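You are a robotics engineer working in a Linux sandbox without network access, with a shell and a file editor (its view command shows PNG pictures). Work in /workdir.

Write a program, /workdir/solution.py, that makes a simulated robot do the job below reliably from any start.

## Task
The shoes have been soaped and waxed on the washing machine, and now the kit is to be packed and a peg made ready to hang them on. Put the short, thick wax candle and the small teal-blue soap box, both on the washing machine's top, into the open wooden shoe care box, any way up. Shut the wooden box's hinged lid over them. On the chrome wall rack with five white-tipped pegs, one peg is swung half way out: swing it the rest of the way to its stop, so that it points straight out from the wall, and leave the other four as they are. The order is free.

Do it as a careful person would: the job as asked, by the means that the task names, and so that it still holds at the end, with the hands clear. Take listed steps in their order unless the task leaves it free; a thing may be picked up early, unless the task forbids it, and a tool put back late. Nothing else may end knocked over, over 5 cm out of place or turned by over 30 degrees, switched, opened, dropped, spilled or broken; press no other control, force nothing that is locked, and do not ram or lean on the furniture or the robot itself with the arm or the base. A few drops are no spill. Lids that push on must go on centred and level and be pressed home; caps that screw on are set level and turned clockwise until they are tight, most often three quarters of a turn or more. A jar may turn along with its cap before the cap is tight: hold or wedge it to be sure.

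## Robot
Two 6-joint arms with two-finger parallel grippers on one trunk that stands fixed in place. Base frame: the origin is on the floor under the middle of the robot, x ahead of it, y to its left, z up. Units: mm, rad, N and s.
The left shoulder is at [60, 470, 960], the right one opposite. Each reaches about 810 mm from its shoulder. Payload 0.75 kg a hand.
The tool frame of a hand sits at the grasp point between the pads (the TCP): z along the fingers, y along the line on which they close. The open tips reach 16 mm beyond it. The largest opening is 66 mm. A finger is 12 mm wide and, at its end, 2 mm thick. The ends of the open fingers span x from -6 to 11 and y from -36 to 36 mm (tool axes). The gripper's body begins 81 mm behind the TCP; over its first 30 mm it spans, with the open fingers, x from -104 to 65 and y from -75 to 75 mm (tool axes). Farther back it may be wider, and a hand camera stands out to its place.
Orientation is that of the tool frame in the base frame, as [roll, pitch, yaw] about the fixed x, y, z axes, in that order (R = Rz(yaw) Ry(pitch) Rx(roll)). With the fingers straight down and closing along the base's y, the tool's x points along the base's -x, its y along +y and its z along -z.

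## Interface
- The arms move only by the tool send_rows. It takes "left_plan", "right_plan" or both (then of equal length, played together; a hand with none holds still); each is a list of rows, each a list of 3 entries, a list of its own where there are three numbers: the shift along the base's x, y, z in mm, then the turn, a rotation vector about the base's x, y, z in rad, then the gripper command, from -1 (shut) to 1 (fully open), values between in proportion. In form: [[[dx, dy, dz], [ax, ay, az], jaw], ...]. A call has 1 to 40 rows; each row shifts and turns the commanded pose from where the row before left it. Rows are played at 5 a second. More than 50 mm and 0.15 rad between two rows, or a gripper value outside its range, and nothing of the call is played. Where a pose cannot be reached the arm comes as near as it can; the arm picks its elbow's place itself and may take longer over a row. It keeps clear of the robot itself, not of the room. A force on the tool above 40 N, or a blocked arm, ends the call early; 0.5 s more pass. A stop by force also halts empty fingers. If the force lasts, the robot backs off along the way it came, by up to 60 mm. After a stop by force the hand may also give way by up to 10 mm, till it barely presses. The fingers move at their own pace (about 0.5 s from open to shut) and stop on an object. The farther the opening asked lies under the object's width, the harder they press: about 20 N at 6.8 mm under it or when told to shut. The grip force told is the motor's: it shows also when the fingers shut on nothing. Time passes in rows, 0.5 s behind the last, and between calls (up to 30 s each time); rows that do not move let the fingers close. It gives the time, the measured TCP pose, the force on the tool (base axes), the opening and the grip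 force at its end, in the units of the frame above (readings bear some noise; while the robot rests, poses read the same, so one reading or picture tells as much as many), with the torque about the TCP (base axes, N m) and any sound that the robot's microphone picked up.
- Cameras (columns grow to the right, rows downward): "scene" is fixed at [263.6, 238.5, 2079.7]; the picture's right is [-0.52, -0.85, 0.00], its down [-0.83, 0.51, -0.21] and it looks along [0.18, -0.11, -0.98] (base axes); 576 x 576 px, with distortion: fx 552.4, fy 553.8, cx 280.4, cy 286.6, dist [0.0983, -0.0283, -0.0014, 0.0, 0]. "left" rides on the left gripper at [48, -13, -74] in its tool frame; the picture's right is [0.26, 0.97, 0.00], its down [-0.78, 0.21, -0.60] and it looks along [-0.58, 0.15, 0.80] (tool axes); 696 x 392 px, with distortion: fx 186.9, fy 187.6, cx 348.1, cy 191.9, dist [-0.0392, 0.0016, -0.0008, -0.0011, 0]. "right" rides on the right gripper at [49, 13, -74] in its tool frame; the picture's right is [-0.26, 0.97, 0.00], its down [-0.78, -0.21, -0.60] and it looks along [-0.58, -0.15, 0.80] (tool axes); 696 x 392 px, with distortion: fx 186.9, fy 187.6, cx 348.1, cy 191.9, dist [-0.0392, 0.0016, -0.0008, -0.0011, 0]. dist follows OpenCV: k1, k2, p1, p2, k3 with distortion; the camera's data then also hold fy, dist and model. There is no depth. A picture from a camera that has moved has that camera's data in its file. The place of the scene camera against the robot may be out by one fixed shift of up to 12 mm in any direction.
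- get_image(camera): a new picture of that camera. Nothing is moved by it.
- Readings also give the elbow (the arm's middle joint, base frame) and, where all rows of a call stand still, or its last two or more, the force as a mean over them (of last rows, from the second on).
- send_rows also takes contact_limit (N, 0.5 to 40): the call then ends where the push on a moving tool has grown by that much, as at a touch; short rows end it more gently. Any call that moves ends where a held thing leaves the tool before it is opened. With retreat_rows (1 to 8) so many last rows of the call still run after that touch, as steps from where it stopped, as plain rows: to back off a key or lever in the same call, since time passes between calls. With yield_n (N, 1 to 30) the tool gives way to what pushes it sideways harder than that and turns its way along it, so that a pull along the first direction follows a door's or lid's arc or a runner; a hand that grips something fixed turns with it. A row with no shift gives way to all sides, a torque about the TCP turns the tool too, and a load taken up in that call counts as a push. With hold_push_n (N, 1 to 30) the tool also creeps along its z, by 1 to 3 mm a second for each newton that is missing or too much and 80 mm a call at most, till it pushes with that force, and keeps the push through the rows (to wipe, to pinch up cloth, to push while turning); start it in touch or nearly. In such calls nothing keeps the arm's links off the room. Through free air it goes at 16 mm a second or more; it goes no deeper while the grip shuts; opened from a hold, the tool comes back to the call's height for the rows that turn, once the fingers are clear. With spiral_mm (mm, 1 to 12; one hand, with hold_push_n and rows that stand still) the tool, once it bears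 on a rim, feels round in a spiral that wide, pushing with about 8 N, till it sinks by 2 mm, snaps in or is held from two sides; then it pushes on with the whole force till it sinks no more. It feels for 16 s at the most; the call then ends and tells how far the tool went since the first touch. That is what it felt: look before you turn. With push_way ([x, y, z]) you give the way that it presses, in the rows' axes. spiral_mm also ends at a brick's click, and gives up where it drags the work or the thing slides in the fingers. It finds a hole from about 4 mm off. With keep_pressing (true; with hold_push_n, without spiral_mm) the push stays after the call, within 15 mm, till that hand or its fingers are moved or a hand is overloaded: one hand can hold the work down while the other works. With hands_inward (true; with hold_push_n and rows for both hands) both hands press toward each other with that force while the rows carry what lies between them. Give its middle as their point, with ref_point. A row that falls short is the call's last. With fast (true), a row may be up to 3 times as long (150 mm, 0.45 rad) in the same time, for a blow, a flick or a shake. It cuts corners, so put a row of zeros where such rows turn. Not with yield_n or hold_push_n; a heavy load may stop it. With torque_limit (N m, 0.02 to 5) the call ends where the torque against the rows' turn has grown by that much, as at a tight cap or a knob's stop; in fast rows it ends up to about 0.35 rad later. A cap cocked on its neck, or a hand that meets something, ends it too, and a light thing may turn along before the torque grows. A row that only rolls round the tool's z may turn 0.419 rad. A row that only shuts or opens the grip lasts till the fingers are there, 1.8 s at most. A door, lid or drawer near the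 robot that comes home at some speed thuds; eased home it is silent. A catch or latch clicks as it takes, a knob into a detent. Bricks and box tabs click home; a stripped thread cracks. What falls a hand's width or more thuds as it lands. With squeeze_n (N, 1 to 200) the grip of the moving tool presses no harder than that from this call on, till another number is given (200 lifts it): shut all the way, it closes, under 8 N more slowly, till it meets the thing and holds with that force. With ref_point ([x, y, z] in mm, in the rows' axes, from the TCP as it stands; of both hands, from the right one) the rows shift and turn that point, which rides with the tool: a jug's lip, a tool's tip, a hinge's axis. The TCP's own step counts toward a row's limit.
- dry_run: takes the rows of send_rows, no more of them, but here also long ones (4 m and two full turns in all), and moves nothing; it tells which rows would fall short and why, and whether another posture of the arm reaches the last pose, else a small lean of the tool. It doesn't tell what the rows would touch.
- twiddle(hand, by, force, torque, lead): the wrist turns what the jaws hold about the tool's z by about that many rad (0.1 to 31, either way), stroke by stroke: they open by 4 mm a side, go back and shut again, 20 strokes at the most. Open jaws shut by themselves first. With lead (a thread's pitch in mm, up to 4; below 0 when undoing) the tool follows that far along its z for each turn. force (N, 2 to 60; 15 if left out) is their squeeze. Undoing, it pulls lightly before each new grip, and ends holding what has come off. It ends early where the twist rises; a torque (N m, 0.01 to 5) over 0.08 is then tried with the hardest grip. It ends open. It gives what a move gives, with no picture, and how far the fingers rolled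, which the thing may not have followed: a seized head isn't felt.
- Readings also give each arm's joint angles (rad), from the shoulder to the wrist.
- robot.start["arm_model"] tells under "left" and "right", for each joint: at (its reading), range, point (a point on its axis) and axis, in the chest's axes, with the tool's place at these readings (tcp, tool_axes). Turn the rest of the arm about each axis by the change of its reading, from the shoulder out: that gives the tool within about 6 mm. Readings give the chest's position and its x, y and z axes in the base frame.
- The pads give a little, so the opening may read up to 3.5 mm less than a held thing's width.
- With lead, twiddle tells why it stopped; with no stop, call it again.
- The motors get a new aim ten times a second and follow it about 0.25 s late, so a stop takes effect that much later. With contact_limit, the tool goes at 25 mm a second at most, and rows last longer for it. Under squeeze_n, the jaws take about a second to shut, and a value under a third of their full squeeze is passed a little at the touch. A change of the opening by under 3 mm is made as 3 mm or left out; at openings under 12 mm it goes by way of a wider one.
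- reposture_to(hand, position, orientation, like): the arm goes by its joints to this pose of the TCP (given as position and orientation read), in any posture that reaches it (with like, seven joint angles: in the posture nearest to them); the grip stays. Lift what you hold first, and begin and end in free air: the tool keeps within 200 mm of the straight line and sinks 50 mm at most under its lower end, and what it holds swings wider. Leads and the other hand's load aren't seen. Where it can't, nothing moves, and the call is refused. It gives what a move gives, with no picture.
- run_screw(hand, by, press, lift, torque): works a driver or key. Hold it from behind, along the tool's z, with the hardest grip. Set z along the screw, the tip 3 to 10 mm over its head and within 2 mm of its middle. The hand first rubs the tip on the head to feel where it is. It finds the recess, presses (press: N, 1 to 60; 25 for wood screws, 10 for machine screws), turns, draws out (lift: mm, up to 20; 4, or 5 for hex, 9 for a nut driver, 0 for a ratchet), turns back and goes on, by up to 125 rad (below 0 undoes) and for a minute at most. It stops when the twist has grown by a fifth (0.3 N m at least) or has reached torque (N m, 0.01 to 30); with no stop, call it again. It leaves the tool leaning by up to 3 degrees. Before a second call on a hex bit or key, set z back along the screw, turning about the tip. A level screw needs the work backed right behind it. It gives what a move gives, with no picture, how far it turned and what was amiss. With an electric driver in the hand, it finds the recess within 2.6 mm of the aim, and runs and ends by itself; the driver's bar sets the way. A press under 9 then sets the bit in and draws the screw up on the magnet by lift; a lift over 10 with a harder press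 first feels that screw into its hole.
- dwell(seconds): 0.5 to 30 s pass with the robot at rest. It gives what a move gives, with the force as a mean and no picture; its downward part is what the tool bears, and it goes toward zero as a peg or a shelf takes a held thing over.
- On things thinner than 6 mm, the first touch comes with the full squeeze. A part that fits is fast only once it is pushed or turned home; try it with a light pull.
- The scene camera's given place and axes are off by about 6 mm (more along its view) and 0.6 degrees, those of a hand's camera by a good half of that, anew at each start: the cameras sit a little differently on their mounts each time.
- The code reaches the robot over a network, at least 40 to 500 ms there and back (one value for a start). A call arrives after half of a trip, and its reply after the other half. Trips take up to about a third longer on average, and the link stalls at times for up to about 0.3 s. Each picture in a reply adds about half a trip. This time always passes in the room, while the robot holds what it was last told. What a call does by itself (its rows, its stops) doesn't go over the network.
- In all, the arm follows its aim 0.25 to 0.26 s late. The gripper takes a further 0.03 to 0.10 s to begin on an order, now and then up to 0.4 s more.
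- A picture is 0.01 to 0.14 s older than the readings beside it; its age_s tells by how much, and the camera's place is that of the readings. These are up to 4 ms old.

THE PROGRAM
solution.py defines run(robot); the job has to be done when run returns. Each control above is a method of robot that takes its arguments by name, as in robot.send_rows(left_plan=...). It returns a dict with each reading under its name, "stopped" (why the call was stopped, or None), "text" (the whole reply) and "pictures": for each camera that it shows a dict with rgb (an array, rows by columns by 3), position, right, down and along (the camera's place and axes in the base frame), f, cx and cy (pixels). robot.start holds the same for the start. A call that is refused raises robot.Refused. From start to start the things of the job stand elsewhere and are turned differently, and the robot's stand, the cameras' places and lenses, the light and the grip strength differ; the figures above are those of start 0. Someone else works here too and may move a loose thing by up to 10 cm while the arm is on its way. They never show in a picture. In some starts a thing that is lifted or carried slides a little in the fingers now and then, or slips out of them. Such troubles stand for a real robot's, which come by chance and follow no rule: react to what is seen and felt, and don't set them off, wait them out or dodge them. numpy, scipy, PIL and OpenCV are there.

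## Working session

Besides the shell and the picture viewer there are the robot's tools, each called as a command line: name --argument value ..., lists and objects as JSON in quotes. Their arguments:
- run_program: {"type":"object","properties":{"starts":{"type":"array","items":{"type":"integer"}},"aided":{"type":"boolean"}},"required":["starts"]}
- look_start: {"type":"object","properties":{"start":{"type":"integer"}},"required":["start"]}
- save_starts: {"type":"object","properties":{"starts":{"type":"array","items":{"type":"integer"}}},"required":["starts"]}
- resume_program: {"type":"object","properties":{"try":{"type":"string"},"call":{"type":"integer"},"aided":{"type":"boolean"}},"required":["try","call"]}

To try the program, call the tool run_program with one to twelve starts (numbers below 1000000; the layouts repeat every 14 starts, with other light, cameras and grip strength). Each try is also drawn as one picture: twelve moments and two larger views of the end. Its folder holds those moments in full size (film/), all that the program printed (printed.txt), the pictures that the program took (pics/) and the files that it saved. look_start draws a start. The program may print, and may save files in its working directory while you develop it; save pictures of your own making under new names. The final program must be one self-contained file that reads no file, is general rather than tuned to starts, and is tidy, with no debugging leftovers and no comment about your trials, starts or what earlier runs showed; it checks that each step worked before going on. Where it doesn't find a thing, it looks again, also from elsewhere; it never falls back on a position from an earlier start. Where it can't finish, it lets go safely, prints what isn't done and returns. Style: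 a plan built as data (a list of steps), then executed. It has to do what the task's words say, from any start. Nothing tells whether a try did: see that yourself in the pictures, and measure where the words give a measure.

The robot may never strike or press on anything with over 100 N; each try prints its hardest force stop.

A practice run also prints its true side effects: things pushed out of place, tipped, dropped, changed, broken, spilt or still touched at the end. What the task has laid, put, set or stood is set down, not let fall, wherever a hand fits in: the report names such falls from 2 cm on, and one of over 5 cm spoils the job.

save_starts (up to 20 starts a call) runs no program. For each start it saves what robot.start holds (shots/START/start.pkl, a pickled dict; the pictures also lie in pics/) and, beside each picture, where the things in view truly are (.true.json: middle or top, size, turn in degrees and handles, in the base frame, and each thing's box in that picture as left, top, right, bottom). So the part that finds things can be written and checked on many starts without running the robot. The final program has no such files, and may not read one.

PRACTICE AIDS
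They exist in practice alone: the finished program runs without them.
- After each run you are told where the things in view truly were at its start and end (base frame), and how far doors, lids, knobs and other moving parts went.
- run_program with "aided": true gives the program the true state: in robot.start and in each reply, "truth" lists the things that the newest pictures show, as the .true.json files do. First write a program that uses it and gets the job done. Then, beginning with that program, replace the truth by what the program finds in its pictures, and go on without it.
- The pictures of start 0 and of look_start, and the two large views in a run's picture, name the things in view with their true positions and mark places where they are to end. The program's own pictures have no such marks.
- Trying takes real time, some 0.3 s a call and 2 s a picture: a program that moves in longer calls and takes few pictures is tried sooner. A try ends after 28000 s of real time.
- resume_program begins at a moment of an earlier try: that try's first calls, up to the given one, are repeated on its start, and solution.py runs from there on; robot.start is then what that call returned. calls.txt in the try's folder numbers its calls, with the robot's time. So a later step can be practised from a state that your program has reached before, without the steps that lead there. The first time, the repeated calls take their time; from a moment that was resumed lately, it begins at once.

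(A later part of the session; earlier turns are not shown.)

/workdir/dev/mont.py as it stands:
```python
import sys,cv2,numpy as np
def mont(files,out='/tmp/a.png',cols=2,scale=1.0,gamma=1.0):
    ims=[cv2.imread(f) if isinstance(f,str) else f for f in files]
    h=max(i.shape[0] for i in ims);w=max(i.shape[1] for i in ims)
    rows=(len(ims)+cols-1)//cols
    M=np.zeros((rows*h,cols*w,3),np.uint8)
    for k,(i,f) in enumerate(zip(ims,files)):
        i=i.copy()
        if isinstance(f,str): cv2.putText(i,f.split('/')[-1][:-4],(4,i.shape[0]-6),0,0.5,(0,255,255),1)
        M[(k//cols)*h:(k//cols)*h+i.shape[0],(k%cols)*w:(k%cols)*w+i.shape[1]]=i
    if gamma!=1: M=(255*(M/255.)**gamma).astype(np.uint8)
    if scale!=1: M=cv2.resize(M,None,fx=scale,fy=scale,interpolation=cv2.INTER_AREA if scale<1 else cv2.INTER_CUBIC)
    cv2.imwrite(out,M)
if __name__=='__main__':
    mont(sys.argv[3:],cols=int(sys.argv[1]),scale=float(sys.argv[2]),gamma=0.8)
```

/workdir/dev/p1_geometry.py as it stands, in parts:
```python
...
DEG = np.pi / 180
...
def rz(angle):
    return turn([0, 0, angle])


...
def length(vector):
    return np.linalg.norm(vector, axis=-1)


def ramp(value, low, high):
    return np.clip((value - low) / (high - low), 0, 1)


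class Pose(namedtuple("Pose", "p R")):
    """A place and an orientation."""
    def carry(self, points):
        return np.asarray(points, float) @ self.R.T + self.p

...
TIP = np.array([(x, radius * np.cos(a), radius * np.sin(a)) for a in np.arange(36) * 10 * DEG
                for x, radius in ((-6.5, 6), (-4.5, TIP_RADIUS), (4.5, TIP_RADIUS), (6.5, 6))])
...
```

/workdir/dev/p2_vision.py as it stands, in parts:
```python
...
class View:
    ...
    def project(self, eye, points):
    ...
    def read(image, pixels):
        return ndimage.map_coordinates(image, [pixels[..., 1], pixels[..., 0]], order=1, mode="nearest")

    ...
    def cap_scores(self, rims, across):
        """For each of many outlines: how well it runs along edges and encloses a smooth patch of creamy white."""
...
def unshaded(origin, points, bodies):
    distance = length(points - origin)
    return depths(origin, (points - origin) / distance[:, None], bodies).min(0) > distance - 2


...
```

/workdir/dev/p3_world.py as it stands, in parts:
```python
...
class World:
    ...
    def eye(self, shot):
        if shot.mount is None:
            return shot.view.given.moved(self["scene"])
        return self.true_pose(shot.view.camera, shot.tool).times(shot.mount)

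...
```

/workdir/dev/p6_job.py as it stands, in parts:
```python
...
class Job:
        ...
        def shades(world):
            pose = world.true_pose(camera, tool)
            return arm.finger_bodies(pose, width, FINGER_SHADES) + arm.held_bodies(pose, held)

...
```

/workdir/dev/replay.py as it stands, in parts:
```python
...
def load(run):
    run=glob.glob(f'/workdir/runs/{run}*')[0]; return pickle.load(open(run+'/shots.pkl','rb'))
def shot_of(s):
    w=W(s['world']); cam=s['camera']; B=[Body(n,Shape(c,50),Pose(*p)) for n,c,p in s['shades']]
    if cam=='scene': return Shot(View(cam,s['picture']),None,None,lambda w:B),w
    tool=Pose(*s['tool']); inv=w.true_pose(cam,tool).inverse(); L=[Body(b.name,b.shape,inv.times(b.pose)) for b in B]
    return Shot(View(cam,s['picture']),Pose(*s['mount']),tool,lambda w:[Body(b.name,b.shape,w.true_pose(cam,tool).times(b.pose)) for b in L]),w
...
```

View /tmp/a.png

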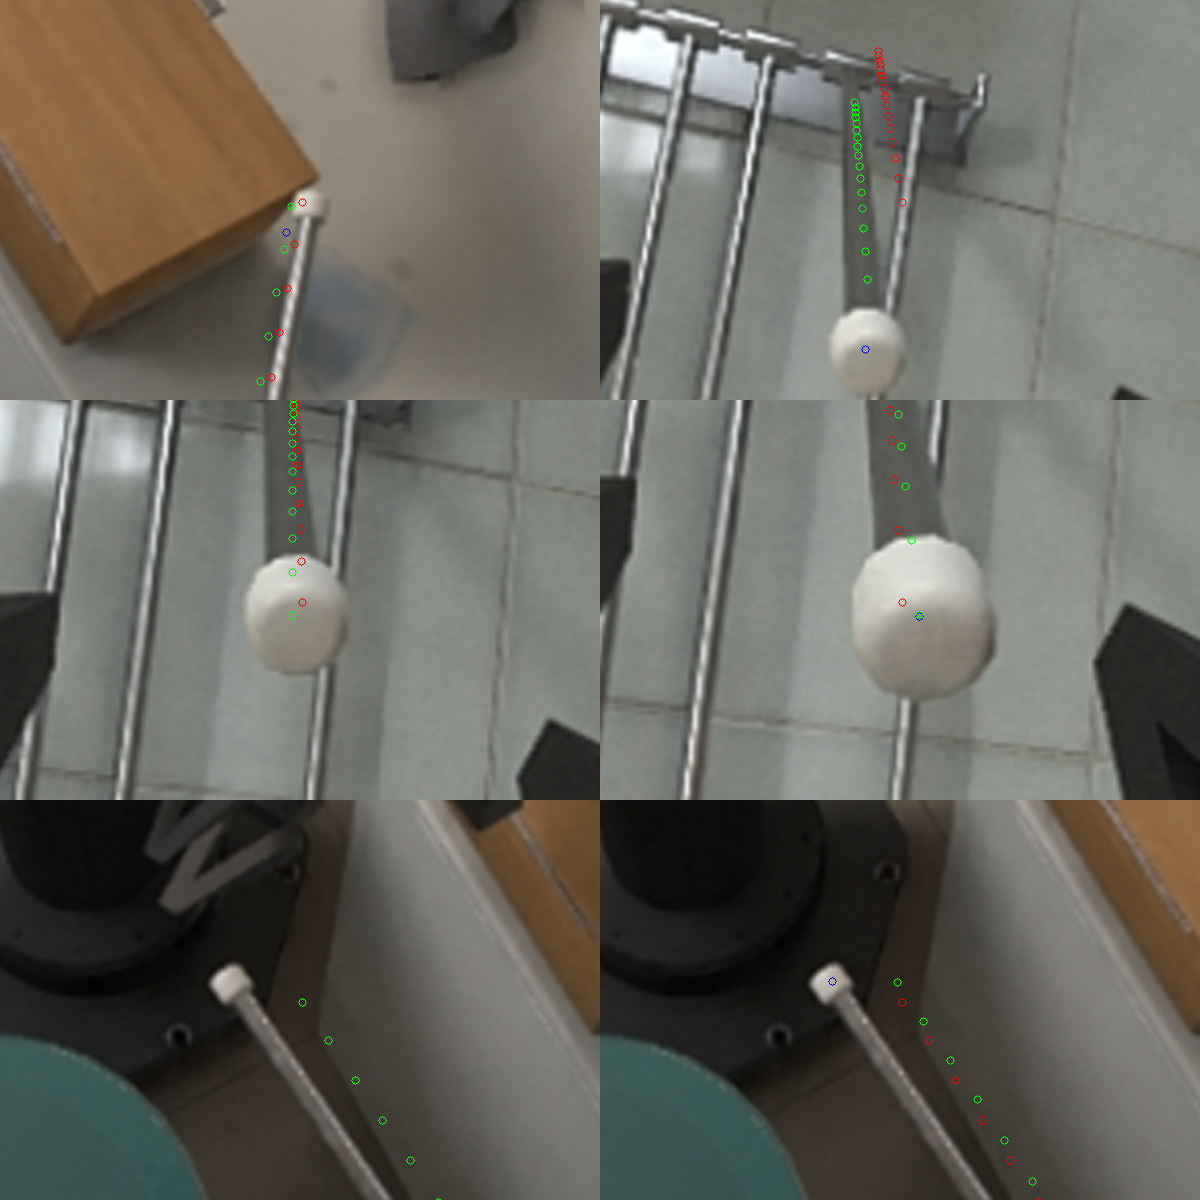

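```bash
cd /workdir/dev; cat > pegset.py <<'EOF'
from replay import *
import os
out=[]
for d in sorted(glob.glob('/workdir/runs/009*')+glob.glob('/workdir/runs/01*')):
    S=pickle.load(open(d+'/shots.pkl','rb'))
    for s in S:
        if s['camera']=='scene' and 'after' not in s and 'second towel arm' in s['truth']:
            s['run']=os.path.basename(d); out.append(s)
pickle.dump(out,open('/tmp/pegset.pkl','wb')); print(len(out)); print(out[0]['truth']['second towel arm'])
EOF
python3 pegset.py
cat > pegev.py <<'EOF'
from replay import *
S=pickle.load(open('/tmp/pegset.pkl','rb')); rows=[]
for s in S:
    shot,w=shot_of(s); t=s['truth']['second towel arm']; h=(t['now']-90)*DEG
    tip=np.array(t['pivot'])-350*rz(h)[:,0]; view=shot.view; eye=w.eye(shot)
    peg=Pose(tip,rz(h)); cap=peg.carry(TIP)
    if not unshaded(eye.p,peg.p[None],shot.shades(w))[0]: print(s['run'],s['n'],'shaded'); continue
    across = np.array([rz(a)[:2, 0] for a in np.arange(32) * np.pi / 16])
    rim, sight = cap[(view.project(eye, cap) @ across.T).argmax(0)], peg.p - eye.p
    sideways = np.linalg.svd(sight[None])[2][1:]
    offsets = np.mgrid[-48:48.1:1.2, -48:48.1:1.2].reshape(2, -1).T @ sideways
    shifts = np.vstack([(sight + offsets) * depth - sight for depth in (0.9, 1.0, 1.1)])
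    rims = view.project(eye, (rim + shifts[:, None]).reshape(-1, 3)).reshape(len(shifts), -1, 2)
    sc = view.cap_scores(rims, across).reshape(3,-1).max(0)
    b=sc.argmax(); far=length(offsets-offsets[b])>9
    rows.append((sc[b],f"{s['run']} {s['n']} now{t['now']:.0f} best{sc[b]:.2f} off{length(offsets[b]):.0f} second{sc[far].max():.2f} off{length(offsets[far][sc[far].argmax()]):.0f}"))
rows.sort(); print(len(rows)); [print(r[1]) for r in rows[:16]]; print([round(r[0],2) for r in rows[16:]])
EOF
python3 pegev.py
```

```text
82
{'name': 'second towel arm', 'centre': [704.0, 56.0, 1165.0], 'handles': [[612.0, 148.0, 1165.0]], 'moves': 'turns', 'axis': [0.0, 0.0, 1.0], 'pivot': [810.0, -50.0, 1165.0], 'now': 45.0, 'shut_open': [0.0, 95.0]}
82
013_start1 132 now95 best0.42 off3 second0.21 off43
013_start1 93 now45 best0.45 off14 second0.42 off23
013_start1 134 now95 best0.46 off3 second0.22 off43
013_start1 135 now95 best0.47 off3 second0.22 off43
010_start39 73 now45 best0.52 off5 second0.34 off39
009_start19 71 now45 best0.55 off9 second0.33 off17
012_start53 75 now45 best0.55 off4 second0.35 off22
010_start26 124 now95 best0.55 off4 second0.03 off6
011_start41 76 now45 best0.56 off2 second0.32 off16
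010_start36 82 now45 best0.57 off4 second0.27 off11
011_start44 78 now45 best0.58 off5 second0.32 off18
009_start15 72 now45 best0.58 off4 second0.31 off11
010_start27 72 now45 best0.58 off1 second0.30 off22
010_start26 76 now45 best0.58 off6 second0.31 off23
009_start20 89 now45 best0.58 off10 second0.28 off18
011_start40 67 now45 best0.58 off4 second0.27 off14
[np.float64(0.59), np.float64(0.6), np.float64(0.6), np.float64(0.61), np.float64(0.61), np.float64(0.62), np.float64(0.62), np.float64(0.62), np.float64(0.62), np.float64(0.62), np.float64(0.64), np.float64(0.65), np.float64(0.65), np.float64(0.65), np.float64(0.65), np.float64(0.66), np.float64(0.67), np.float64(0.68), np.float64(0.68), np.float64(0.69), np.float64(0.69), np.float64(0.7), np.float64(0.73), np.float64(0.73), np.float64(0.75), np.float64(0.76), np.float64(0.77), np.float64(0.77), np.float64(0.78), np.float64(0.79), np.float64(0.79), np.float64(0.79), np.float64(0.79), np.float64(0.8), np.float64(0.8), np.float64(0.81), np.float64(0.81), np.float64(0.81), np.float64(0.81), np.float64(0.81), np.float64(0.82), np.float64(0.82), np.float64(0.82), np.float64(0.83), np.float64(0.83), np.float64(0.85), np.float64(0.85), np.float64(0.85), np.float64(0.86), np.float64(0.86), np.float64(0.86), np.float64(0.87), np.float64(0.87), np.float64(0.87), np.float64(0.87), np.float64(0.87), np.float64(0.88), np.float64(0.89), np.float64(0.91), np.float64(0.91), np.float64(0.91), np.float64(0.91), np.float64(0.93), np.float64(0.93), np.float64(0.93), np.float64(0.94)]
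```

```bash
cd /workdir/dev; cat > pegev2.py <<'EOF'
from replay import *
S=pickle.load(open('/tmp/pegset.pkl','rb'))
def parts(self,rims,across):
    nx, ny = across.T
    normal = tangential = 0
    for channel in np.log(self.rgb).transpose(2, 0, 1):
        dy, dx = (self.read(slope, rims) for slope in np.gradient(channel))
        normal, tangential = normal + (dx * nx + dy * ny) ** 2, tangential + (dx * ny - dy * nx) ** 2
    edge = np.maximum(np.sqrt(normal) - 1.5 * np.sqrt(tangential), 0)
    middles = rims.mean(1, keepdims=True)
    inner = middles + np.hstack([0.6 * (rims - middles)[:, ::2], 0.3 * (rims - middles)[:, ::4]])
    rough, warm, light = (self.read(image, inner).mean(1) for image in (np.hypot(*np.gradient(np.log(self.light))), self.warm, self.light))
    return np.c_[np.mean(edge / (edge + 0.03), axis=1), rough * length(rims - middles).mean(1), warm, light]
np.set_printoptions(precision=2)
allp=[]
for s in S:
    shot,w=shot_of(s); t=s['truth']['second towel arm']; h=(t['now']-90)*DEG
    tip=np.array(t['pivot'])-350*rz(h)[:,0]; view=shot.view; eye=w.eye(shot)
    peg=Pose(tip,rz(h)); cap=peg.carry(TIP)
    across = np.array([rz(a)[:2, 0] for a in np.arange(32) * np.pi / 16])
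    rim, sight = cap[(view.project(eye, cap) @ across.T).argmax(0)], peg.p - eye.p
    sideways = np.linalg.svd(sight[None])[2][1:]
    offsets = np.mgrid[-12:12.1:1.2, -12:12.1:1.2].reshape(2, -1).T @ sideways
    rims = view.project(eye, (rim + offsets[:, None]).reshape(-1, 3)).reshape(len(offsets), -1, 2)
    sc = view.cap_scores(rims, across); P=parts(view,rims,across); b=(P[:,0]*ramp(P[:,3],.3,1.2)*ramp(P[:,1],2.5,.6)).argmax()
    allp.append(P[b])
    if sc.max()<0.56: print(s['run'],s['n'],f'{sc.max():.2f} {sc[b]:.2f}',P[b],offsets[b].round(0))
print(np.percentile(allp,[0,5,50,95,100],axis=0))
EOF
python3 pegev2.py
```

```text
009_start19 71 0.55 0.54 [0.55 0.43 0.03 1.33] [-3. -9. -2.]
010_start26 76 0.53 0.52 [ 0.68  0.55 -0.    1.36] [-5. -4. -0.]
010_start26 124 0.54 0.52 [ 0.9   0.47 -0.02  1.31] [-3. -2.  1.]
010_start39 73 0.51 0.49 [0.53 0.47 0.02 1.29] [ 0. -4.  1.]
011_start41 76 0.55 0.55 [0.55 0.43 0.04 1.33] [ 0.  1. -0.]
011_start43 67 0.51 0.47 [0.52 0.41 0.02 1.37] [-1. -5. -1.]
011_start44 78 0.55 0.55 [0.55 0.49 0.03 1.36] [2. 3. 0.]
012_start51 83 0.54 0.54 [0.54 0.4  0.03 1.33] [2. 0. 1.]
012_start53 75 0.55 0.55 [0.55 0.46 0.04 1.32] [ 1. -4.  1.]
013_start1 93 0.45 0.30 [ 0.5   0.58 -0.02  1.25] [0. 1. 0.]
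013_start1 132 0.40 0.40 [ 0.93  0.6  -0.04  1.25] [ 1.  1. -0.]
013_start1 134 0.44 0.43 [ 0.93  0.58 -0.04  1.29] [ 1.  1. -0.]
013_start1 135 0.44 0.44 [ 0.93  0.58 -0.04  1.29] [ 1.  1. -0.]
[[ 0.5   0.26 -0.04  1.09]
 [ 0.55  0.32 -0.02  1.12]
 [ 0.88  0.41  0.02  1.29]
 [ 0.93  0.58  0.04  1.38]
 [ 0.95  0.6   0.06  1.41]]
```

```bash
cd /workdir/dev; ls; wc -l p*.py; cat build.sh; grep -n "warm" p2_vision.py
```

```text
base0.py
build.sh
cal.py
crops.py
dbg1.py
dbg2.py
dbg3.py
dbg4.py
dbg5.py
ed.py
errs.pkl
fing.py
fit0.py
fit1.py
fric.py
lag.py
lagfit.py
lib.py
mont.py
p1_geometry.py
p2_vision.py
p3_world.py
p4_arm.py
p5_plans.py
p6_job.py
p8_scen.py
p9_debug.py
pegev.py
pegev2.py
pegset.py
replay.py
sum.py
tlid.py
tmove.py
tplan.py
tr.sh
tscene.py
tspot.py
  221 p1_geometry.py
  168 p2_vision.py
  389 p3_world.py
  226 p4_arm.py
  162 p5_plans.py
  319 p6_job.py
   15 p8_scen.py
   76 p9_debug.py
   17 pegev.py
   28 pegev2.py
    9 pegset.py
 1630 total
#!/bin/sh
cd /workdir/dev
cat p1_geometry.py p2_vision.py p3_world.py p4_arm.py p5_plans.py p6_job.py > ../solution.py
[ "$1" = debug ] && sed 's/ and f.f_code.co_filename == __file__//' p9_debug.py >> ../solution.py
python3 -m py_compile ../solution.py && rm -rf ../__pycache__; wc -l ../solution.py
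17:        warm, leafy, light = red - blue, green - (red + blue) / 2, self.rgb.mean(2)
18:        plain = abs(warm) < max(0.35, np.percentile(abs(warm), 20))
20:        warm, leafy = warm - np.median(warm[pale]), leafy - np.median(leafy[pale])
21:        self.light, self.warm = light / np.median(light[pale]), warm
23:            "box": ramp(warm, 0.25, 0.6) * ramp(leafy, 0.3, 0.2),
24:            "soap": ramp(-warm, 0.12, 0.5) * ramp(leafy, -0.1, -0.03) * ramp(leafy, 0.25, 0.17),
25:            "candle": (np.clip(warm, -0.05, 0.25) * 3.5 + 0.5) * np.minimum(self.light, 1.7) * ramp(warm, 0.55, 0.4),
26:            "peg": np.minimum(self.light, 2.0) * ramp(warm, 0.55, 0.4) * ramp(warm, -0.25, -0.05),
27:            "hand": ramp(self.light, 0.55, 0.25) * ramp(abs(warm), 0.45, 0.25)}
86:        rough, warm, light = (self.read(image, inner).mean(1) for image in (
87:            np.hypot(*np.gradient(np.log(self.light))), self.warm, self.light))
89:                * ramp(warm, -0.1, 0.03) * ramp(warm, 0.5, 0.3) * ramp(light, 0.35, 0.7))
```

```bash
cd /workdir/dev; cat p1_geometry.py p2_vision.py
```

```text
"""Pack the soap box and the candle, shut the wooden box and swing the peg out.

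The things are known by their shapes and colours. Their outlines are fitted to every
picture, which tells both where they are and where the hand truly is. Grasps, places
and routes are then searched for against that model. Units are mm and rad.
"""
import copy
import itertools
from collections import namedtuple

import cv2
import numpy as np
from scipy import ndimage
from scipy.spatial import ConvexHull
from scipy.spatial.transform import Rotation

DEG = np.pi / 180
UP = np.array([0.0, 0.0, 1.0])
FINGERS_DOWN = np.diag([-1.0, 1.0, -1.0])


class Trouble(Exception):
    """A step did not work out."""


def require(condition, otherwise):
    if not condition:
        raise Trouble(otherwise)


# ---------------------------------------------------------------- geometry

def turn(vector):
    return cv2.Rodrigues(np.asarray(vector, float))[0]


def rx(angle):
    return turn([angle, 0, 0])


def ry(angle):
    return turn([0, angle, 0])


def rz(angle):
    return turn([0, 0, angle])


def bearing(vector):
    return np.arctan2(vector[1], vector[0])


def length(vector):
    return np.linalg.norm(vector, axis=-1)


def ramp(value, low, high):
    return np.clip((value - low) / (high - low), 0, 1)


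class Pose(namedtuple("Pose", "p R")):
    """A place and an orientation."""

    def carry(self, points):
        return np.asarray(points, float) @ self.R.T + self.p

    def local(self, points):
        return (points - self.p) @ self.R

    def times(self, other):
        return Pose(self.carry(other.p), self.R @ other.R)

    def inverse(self):
        return Pose(-self.p @ self.R, self.R.T)

    def shifted(self, shift):
        return Pose(self.p + shift, self.R)

    def backed(self, distance):
        return self.shifted(-distance * self.R[:, 2])

    def moved(self, change):
        """The pose after a shift and a turn about its own place, six numbers in all."""
        return Pose(self.p + change[:3], turn(change[3:]) @ self.R)

    def to(self, other):
        """The shift and turn that lead to the other pose."""
        return np.r_[other.p - self.p, Rotation.from_matrix(other.R @ self.R.T).as_rotvec()]

    def line(self, other, count):
        return [self.moved(self.to(other) * t) for t in np.linspace(0, 1, count + 1)[1:]]


class Shape:
    """A convex solid, with points along its edges and throughout its volume."""

    def __init__(self, corners, spacing=8.0):
        self.corners = np.array(corners, float)
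        self.low, self.high = self.corners.min(0), self.corners.max(0)
        self.middle, self.radius = (self.low + self.high) / 2, length(self.high - self.low) / 2
        hull = ConvexHull(self.corners)
        self.planes = np.unique(hull.equations.round(5), axis=0)
        normals, samples = hull.equations[:, :3], []
        for face, neighbours in enumerate(hull.neighbors):
            for k, other in enumerate(neighbours):
                if other > face and normals[face] @ normals[other] < 0.9999:
                    a, b = self.corners[np.delete(hull.simplices[face], k)]
                    count = max(1, round(length(b - a) / spacing))
                    samples += [(a + t * (b - a), (b - a) / length(b - a), normals[face], normals[other])
                                for t in (np.arange(count) + 0.5) / count]
        self.edge, self.tangent, self.normal_a, self.normal_b = np.array(samples).transpose(1, 0, 2)
        grid = np.array(list(itertools.product(*(
            np.linspace(a, b, int((b - a) / max(spacing, 16)) + 2) for a, b in zip(self.low, self.high)))))
        inside = (grid @ self.planes[:, :3].T + self.planes[:, 3]).max(1) < 0.1
        self.cloud = np.vstack([self.corners, self.edge, grid[inside]])

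    def hit(self, origin, rays):
        """How far each ray goes before it enters the solid."""
        facing = rays @ self.planes[:, :3].T
        reach = -(self.planes[:, :3] @ origin + self.planes[:, 3]) / np.where(facing == 0, 1e-9, facing)
        enter = np.where(facing < 0, reach, -np.inf).max(1)
        leave = np.where(facing >= 0, reach, np.inf).min(1)
        return np.where((enter < leave) & (leave > 0), np.maximum(enter, 0), np.inf)

    def distance(self, points):
        """The signed distance of each point from the solid's bounding block."""
        beyond = np.maximum(self.low - points, points - self.high)
        return length(np.maximum(beyond, 0)) + np.minimum(beyond.max(1), 0)


def block(xs, ys, zs, spacing=8.0):
    return Shape(list(itertools.product(xs, ys, zs)), spacing)


def cylinder(radius, zs, spacing=6.0):
    return Shape([(radius * np.cos(a), radius * np.sin(a), z)
                  for a in np.arange(24) * 15 * DEG for z in zs], spacing)


def finger(side, grow=0.0):
    """The wedge of one finger in the tool frame, with the gripper shut."""
    levels = [(16 + grow, -0.5, 9.5, 0, 2), (-45, -21, 27, 3, 27), (-81, -28, 27, 4, 28)]
    return Shape([(x, side * y, z) for z, x0, x1, y0, y1 in levels
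                  for x in (x0 - grow, x1 + grow) for y in (y0 - grow, y1 + grow)])


Body = namedtuple("Body", "name shape pose")


def clearance(movers, obstacles, enough):
    """The least distance between two groups of bodies, if it is under what is enough."""
    middles = np.array([m.pose.carry(m.shape.middle) for m in movers])
    radii = np.array([m.shape.radius for m in movers])
    for _, shape, pose in obstacles:
        for mover, bound in zip(movers, shape.distance(pose.local(middles)) - radii):
            if bound < enough:
                enough = min(enough, shape.distance(pose.local(mover.pose.carry(mover.shape.cloud))).min())
    return enough


def best_of(options, merit, most, needed):
    """Of (cost, option) pairs, the option with the greatest merit less cost. Merit must exceed what is needed."""
    best, best_net = None, -np.inf
    for cost, option in sorted(options, key=lambda pair: pair[0]):
        floor = max(best_net + cost, needed)
        if floor >= most:
            break
        value = merit(option, floor)
        if value > floor:
            best, best_net = option, value - cost
    return best


def least(values, floor=-np.inf):
    """The least of the values; it stops at the first that is no more than the floor."""
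    lowest = np.inf
    for value in values:
        lowest = min(lowest, value)
        if lowest <= floor:
            break
    return lowest


# The wooden box: origin under its middle, x along its length, hinge on the +y side.
BOX_INSIDE = np.array([120.0, 65.0])
BOX_FLOOR, BOX_RIM = 6.0, 120.0
BOX_WALLS = [block((-128.6, 128.6), (65, 74.2), (0, BOX_RIM)),
             block((-128.6, 128.6), (-74.2, -65), (0, BOX_RIM)),
             block((120, 128.6), (-74.2, 74.2), (0, BOX_RIM)),
             block((-128.6, -120), (-74.2, 74.2), (0, BOX_RIM))]
BOX_BOTTOM = block((-126, 126), (-72, 72), (1, BOX_FLOOR), 300)
HINGE = np.array([0.0, 77.0, BOX_RIM])
LID_WIDTH, LID_THICKNESS, LID_OPEN = 152.0, 8.0, 100 * DEG
LID = block((-130, 130), (-LID_WIDTH, -1), (0.5, LID_THICKNESS - 0.5))
CLASP = block((-25, 25), (-LID_WIDTH - 14, -LID_WIDTH), (-14, 10))
WORKTOP_HEIGHT, LOW_CLUTTER = 850.0, 45.0
GROUND = block((-2000, 2000), (-2000, 2000), (-500, 0), 5000)

# The loose things: their shape about their middle, and the ways in which they can rest.
SHAPES = {"soap": block((-44.2, 44.2), (-19.2, 19.2), (-30.2, 30.2), 5), "candle": cylinder(21.0, (-24.8, 24.8))}
RESTS = {"soap": [np.eye(3), rx(90 * DEG), ry(90 * DEG)], "candle": [np.eye(3), ry(90 * DEG)]}
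PRINTED = {"soap": np.array([0.0, 1.0, 0.0])}  # the two faces across this axis bear print, not the thing's colour

# The peg: origin in its white tip, x along it towards its pivot.
PEG_LENGTH, PEG_RADIUS, TIP_RADIUS = 350.0, 5.7, 8.0
PEG_STOP = 5 * DEG  # the rack's stop lies a little beyond square to the wall
PEG = block((-9, PEG_LENGTH), (-8, 8), (-8, 8), 50)
TIP = np.array([(x, radius * np.cos(a), radius * np.sin(a)) for a in np.arange(36) * 10 * DEG
                for x, radius in ((-6.5, 6), (-4.5, TIP_RADIUS), (4.5, TIP_RADIUS), (6.5, 6))])

# The hand in the tool frame, and the links of the arm, each with z along it.
FULL_OPENING = 66.0
FINGERTIP, PAD = np.array([4.5, 0.0, 16.0]), np.array([4.0, 0.0, 0.0])
FINGERS = {side: finger(side) for side in (-1, 1)}
FINGER_SHADES = {side: finger(side, 3.0) for side in (-1, 1)}
FINGER_OUTLINE = np.array([[-21.8, 5.6, -50], [-0.3, 0.2, 16], [9.5, 0.6, 16], [17.0, 15.9, -20]])
PALM = [block((-32, 32), (-75, 75), (-113, -81), 12), block((-106, -32), (-27, 27), (-150, -81), 12),
        block((-30, 30), (-38, 38), (-220, -113), 12)]
HAND_CAMERA = block((32, 65), (-26, 26), (-108, -74), 12)
FOREARM = [block((-20, 20), (-24, 24), (-40, 200), 12), block((-23, 23), (-39, 39), (200, 320), 12)]
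UPPER_ARM = block((-45, 45), (-45, 45), (0, 340), 50)


# ---------------------------------------------------------------- pictures

class View:
    """One picture, with its lens and with maps of how well each pixel fits each colour."""

    def __init__(self, camera, picture):
        self.camera = camera
        u, _, v = np.linalg.svd(np.array([picture["right"], picture["down"], picture["along"]], float).T)
        self.given = Pose(np.array(picture["position"], float), u @ v)
        self.focus = np.array([picture["f"], picture.get("fy", picture["f"])], float)
        self.centre = np.array([picture["cx"], picture["cy"]], float)
        self.dist = np.array(picture.get("dist", np.zeros(5)), float)
        self.rgb = cv2.GaussianBlur(np.asarray(picture["rgb"], np.float32), (0, 0), 0.8) + 6
        red, green, blue = np.log(self.rgb).transpose(2, 0, 1)
        warm, leafy, light = red - blue, green - (red + blue) / 2, self.rgb.mean(2)
        plain = abs(warm) < max(0.35, np.percentile(abs(warm), 20))
        pale = plain & (light >= np.percentile(light[plain], 65))
        warm, leafy = warm - np.median(warm[pale]), leafy - np.median(leafy[pale])
        self.light, self.warm = light / np.median(light[pale]), warm
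        self.maps = {
            "box": ramp(warm, 0.25, 0.6) * ramp(leafy, 0.3, 0.2),
            "soap": ramp(-warm, 0.12, 0.5) * ramp(leafy, -0.1, -0.03) * ramp(leafy, 0.25, 0.17),
            "candle": (np.clip(warm, -0.05, 0.25) * 3.5 + 0.5) * np.minimum(self.light, 1.7) * ramp(warm, 0.55, 0.4),
            "peg": np.minimum(self.light, 2.0) * ramp(warm, 0.55, 0.4) * ramp(warm, -0.25, -0.05),
            "hand": ramp(self.light, 0.55, 0.25) * ramp(abs(warm), 0.45, 0.25)}

    def project(self, eye, points):
        seen = eye.local(np.atleast_2d(points))
        x, y = seen[:, :2].T / np.maximum(seen[:, 2], 1e-3)
        r2 = x * x + y * y
        k1, k2, p1, p2, k3 = self.dist
        radial = 1 + r2 * (k1 + r2 * (k2 + r2 * k3))
        pixels = np.c_[x * radial + 2 * p1 * x * y + p2 * (r2 + 2 * x * x),
                       y * radial + 2 * p2 * x * y + p1 * (r2 + 2 * y * y)] * self.focus + self.centre
        pixels[(r2 > 1.6 * np.sum((self.centre / self.focus) ** 2)) | (seen[:, 2] < 5)] = -1000
        return pixels

    def rays(self, eye, pixels):
        lens = np.array([[self.focus[0], 0, self.centre[0]], [0, self.focus[1], self.centre[1]], [0, 0, 1]])
        flat = cv2.undistortPointsIter(np.array(pixels, float).reshape(-1, 1, 2), lens, self.dist,
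                                       None, None, (cv2.TERM_CRITERIA_COUNT, 20, 0))[:, 0]
        rays = np.c_[flat, np.ones(len(flat))] @ eye.R.T
        return rays / length(rays)[:, None]

    def shows(self, pixels):
        return np.all((pixels > 4) & (pixels < np.array(self.light.shape[::-1]) - 5), axis=-1)

    @staticmethod
    def read(image, pixels):
        return ndimage.map_coordinates(image, [pixels[..., 1], pixels[..., 0]], order=1, mode="nearest")

    def outward(self, eye, points, tangents, away):
        """Where edge points fall in the picture, and the way across each edge on the given side."""
        pixels = self.project(eye, points)
        along = self.project(eye, points + 0.5 * tangents) - pixels
        across = np.c_[along[:, 1], -along[:, 0]] / (length(along)[:, None] + 1e-9)
        side = np.sum((self.project(eye, points + 0.5 * away) - pixels) * across, axis=1)
        return pixels, across * np.sign(side)[:, None]

    def edges(self, name, pixels, across, reach):
        """On each line across an outline: where the named colour ends, and whether it does."""
        steps = np.arange(-reach - 4, reach + 4.1, 0.5)
        lines = pixels[:, None] + across[:, None] * steps[:, None]
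        fall = -2 * ndimage.gaussian_filter1d(self.read(self.maps[name], lines), 2, order=1, axis=1)
        fall *= (abs(steps) <= reach) * (1 - 0.4 * (steps / reach) ** 2)
        best, rows = fall.argmax(1), np.arange(len(lines))
        colours = np.stack([self.read(self.rgb[..., c], lines) for c in range(3)], axis=-1)
        change = colours[rows, np.maximum(best - 6, 0)] - colours[rows, best + 6]
        slope = -ndimage.gaussian_filter1d(np.sum(colours * change[:, None], axis=2), 1.5, order=1, axis=1)
        weight = np.maximum(slope, 0) ** 3 * (abs(steps - steps[best, None]) <= 2.5) + 1e-9 * (fall > 0)
        offset = weight @ steps / (weight.sum(1) + 1e-12)
        return pixels + across * offset[:, None], fall[rows, best] > 0.04

    def cap_scores(self, rims, across):
        """For each of many outlines: how well it runs along edges and encloses a smooth patch of creamy white."""
        nx, ny = across.T
        normal = tangential = 0
        for channel in np.log(self.rgb).transpose(2, 0, 1):
            dy, dx = (self.read(slope, rims) for slope in np.gradient(channel))
            normal, tangential = normal + (dx * nx + dy * ny) ** 2, tangential + (dx * ny - dy * nx) ** 2
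        edge = np.maximum(np.sqrt(normal) - 1.5 * np.sqrt(tangential), 0)
        middles = rims.mean(1, keepdims=True)
        inner = middles + np.hstack([0.6 * (rims - middles)[:, ::2], 0.3 * (rims - middles)[:, ::4]])
        rough, warm, light = (self.read(image, inner).mean(1) for image in (
            np.hypot(*np.gradient(np.log(self.light))), self.warm, self.light))
        return (np.mean(edge / (edge + 0.03), axis=1) * ramp(rough * length(rims - middles).mean(1), 1.8, 0.6)
                * ramp(warm, -0.1, 0.03) * ramp(warm, 0.5, 0.3) * ramp(light, 0.35, 0.7))

    @staticmethod
    def spots(image, radius, count, sides=slice(6, 11)):
        """The round patches of about this radius that stand out most from the brighter of their twelve sides."""
        smooth = cv2.GaussianBlur(image.astype(np.float32), (0, 0), max(0.3 * radius, 0.5))
        ring = np.sort([ndimage.shift(smooth, (1.5 * radius + 1.5) * np.array([np.sin(a), np.cos(a)]),
                                      order=0, mode="nearest") for a in np.arange(12) * 30 * DEG], axis=0)
        contrast = cv2.GaussianBlur(smooth - ring[sides].mean(0), (0, 0), max(0.3 * radius, 0.5))
        v, u = np.nonzero((contrast == ndimage.maximum_filter(contrast, int(2 * radius) + 1)) & (contrast > 0.04))
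        order = np.argsort(-contrast[v, u])[:count]
        return np.c_[u, v][order].astype(float), contrast[v, u][order]

    def tips(self, radius, count):
        return self.spots(self.maps["peg"], radius, count, slice(9, 11))

    def rod_contrast(self, eye, tip, heading, shades):
        """How clearly a peg with this tip and heading stands out from both sides, and how much of it shows."""
        way = rz(heading)[:, 0]
        points = tip + np.linspace(20, 0.7 * PEG_LENGTH, 30)[:, None] * way
        points = points[self.shows(self.project(eye, points)) & unshaded(eye.p, points, shades)]
        if len(points) < 8:
            return 0.0
        side = np.cross(way, points - eye.p)
        side *= PEG_RADIUS / length(side)[:, None]
        pixels = self.project(eye, points)
        half = self.project(eye, points + side) - pixels
        inner = self.read(self.light, pixels[:, None] + half[:, None] * np.linspace(-0.7, 0.7, 7)[:, None])
        rim = half * (1.2 + 2 / (length(half)[:, None] + 1e-6))
        one, other = self.read(self.light, pixels + rim), self.read(self.light, pixels - rim)
        ridge = np.maximum(inner.max(1) - np.maximum(one, other), 0) + np.maximum(np.minimum(one, other) - inner.min(1), 0)
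        return float(np.mean(np.sqrt(np.minimum(ridge / (one + other), 0.3))) ** 2)


def depths(origin, rays, bodies):
    """For each body and ray: how far the ray goes before it meets the body."""
    return np.array([b.shape.hit(b.pose.local(origin), rays @ b.pose.R) for b in bodies]
                    + [np.full(len(rays), 1e6)])


def unshaded(origin, points, bodies):
    distance = length(points - origin)
    return depths(origin, (points - origin) / distance[:, None], bodies).min(0) > distance - 2


def robust_fit(residuals, start, mean, spread, scale):
    """A few Gauss-Newton steps on pixel residuals under a Gaussian prior; gives the state and its covariance."""
    state, steps = start.copy(), 0.01 * np.sqrt(np.diag(spread))
    misfit = residuals(state)
    slopes = np.array([(residuals(state + step * unit) - misfit) / step
                       for step, unit in zip(steps, np.eye(len(state)))]).T
    prior = np.linalg.inv(spread)
    for _ in range(4):
        now = misfit + slopes @ (state - start)
        weight = 1 / (1 + (now / scale) ** 2) / (2 * scale) ** 2
        information = slopes.T @ (slopes * weight[:, None]) + prior
        state -= np.linalg.solve(information, slopes.T @ (weight * now) + prior @ (state - mean))
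    return state, np.linalg.inv(information)


def camera_mount(view, tool, opening):
    """Where a hand camera sits in the tool frame, found from the outline of the fingers in its picture."""
    given, change = tool.inverse().times(view.given), np.zeros(6)
    points, tangents, away = [], [], []
    for side in (-1, 1):
        corners = (FINGER_OUTLINE + [0, opening / 2, 0]) * [1, side, 1]
        for a, b, count in zip(corners, corners[1:], (22, 3, 14)):
            points += list(np.linspace(a, b, count + 2)[1:-1])
            tangents += [(b - a) / length(b - a)] * count
            away += [((a + b) / 2 - corners.mean(0)) / 20] * count
    points, spread = np.array(points), np.diag(np.repeat([3.5, 0.3 * DEG], 3) ** 2)
    for reach in (16, 12, 8, 5, 3, 3):
        pixels, across = view.outward(given.moved(change), points, np.array(tangents), np.array(away))
        found, good = view.edges("hand", pixels, across, reach)

        def residuals(x):
            return np.sum((view.project(given.moved(x), points) - found) * across, axis=1)[good]

        change, _ = robust_fit(residuals, change, np.zeros(6), spread, max(reach / 4, 0.7))
    return given.moved(change) if np.sum(abs(residuals(change)) < 1) > len(points) / 2 else given
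```

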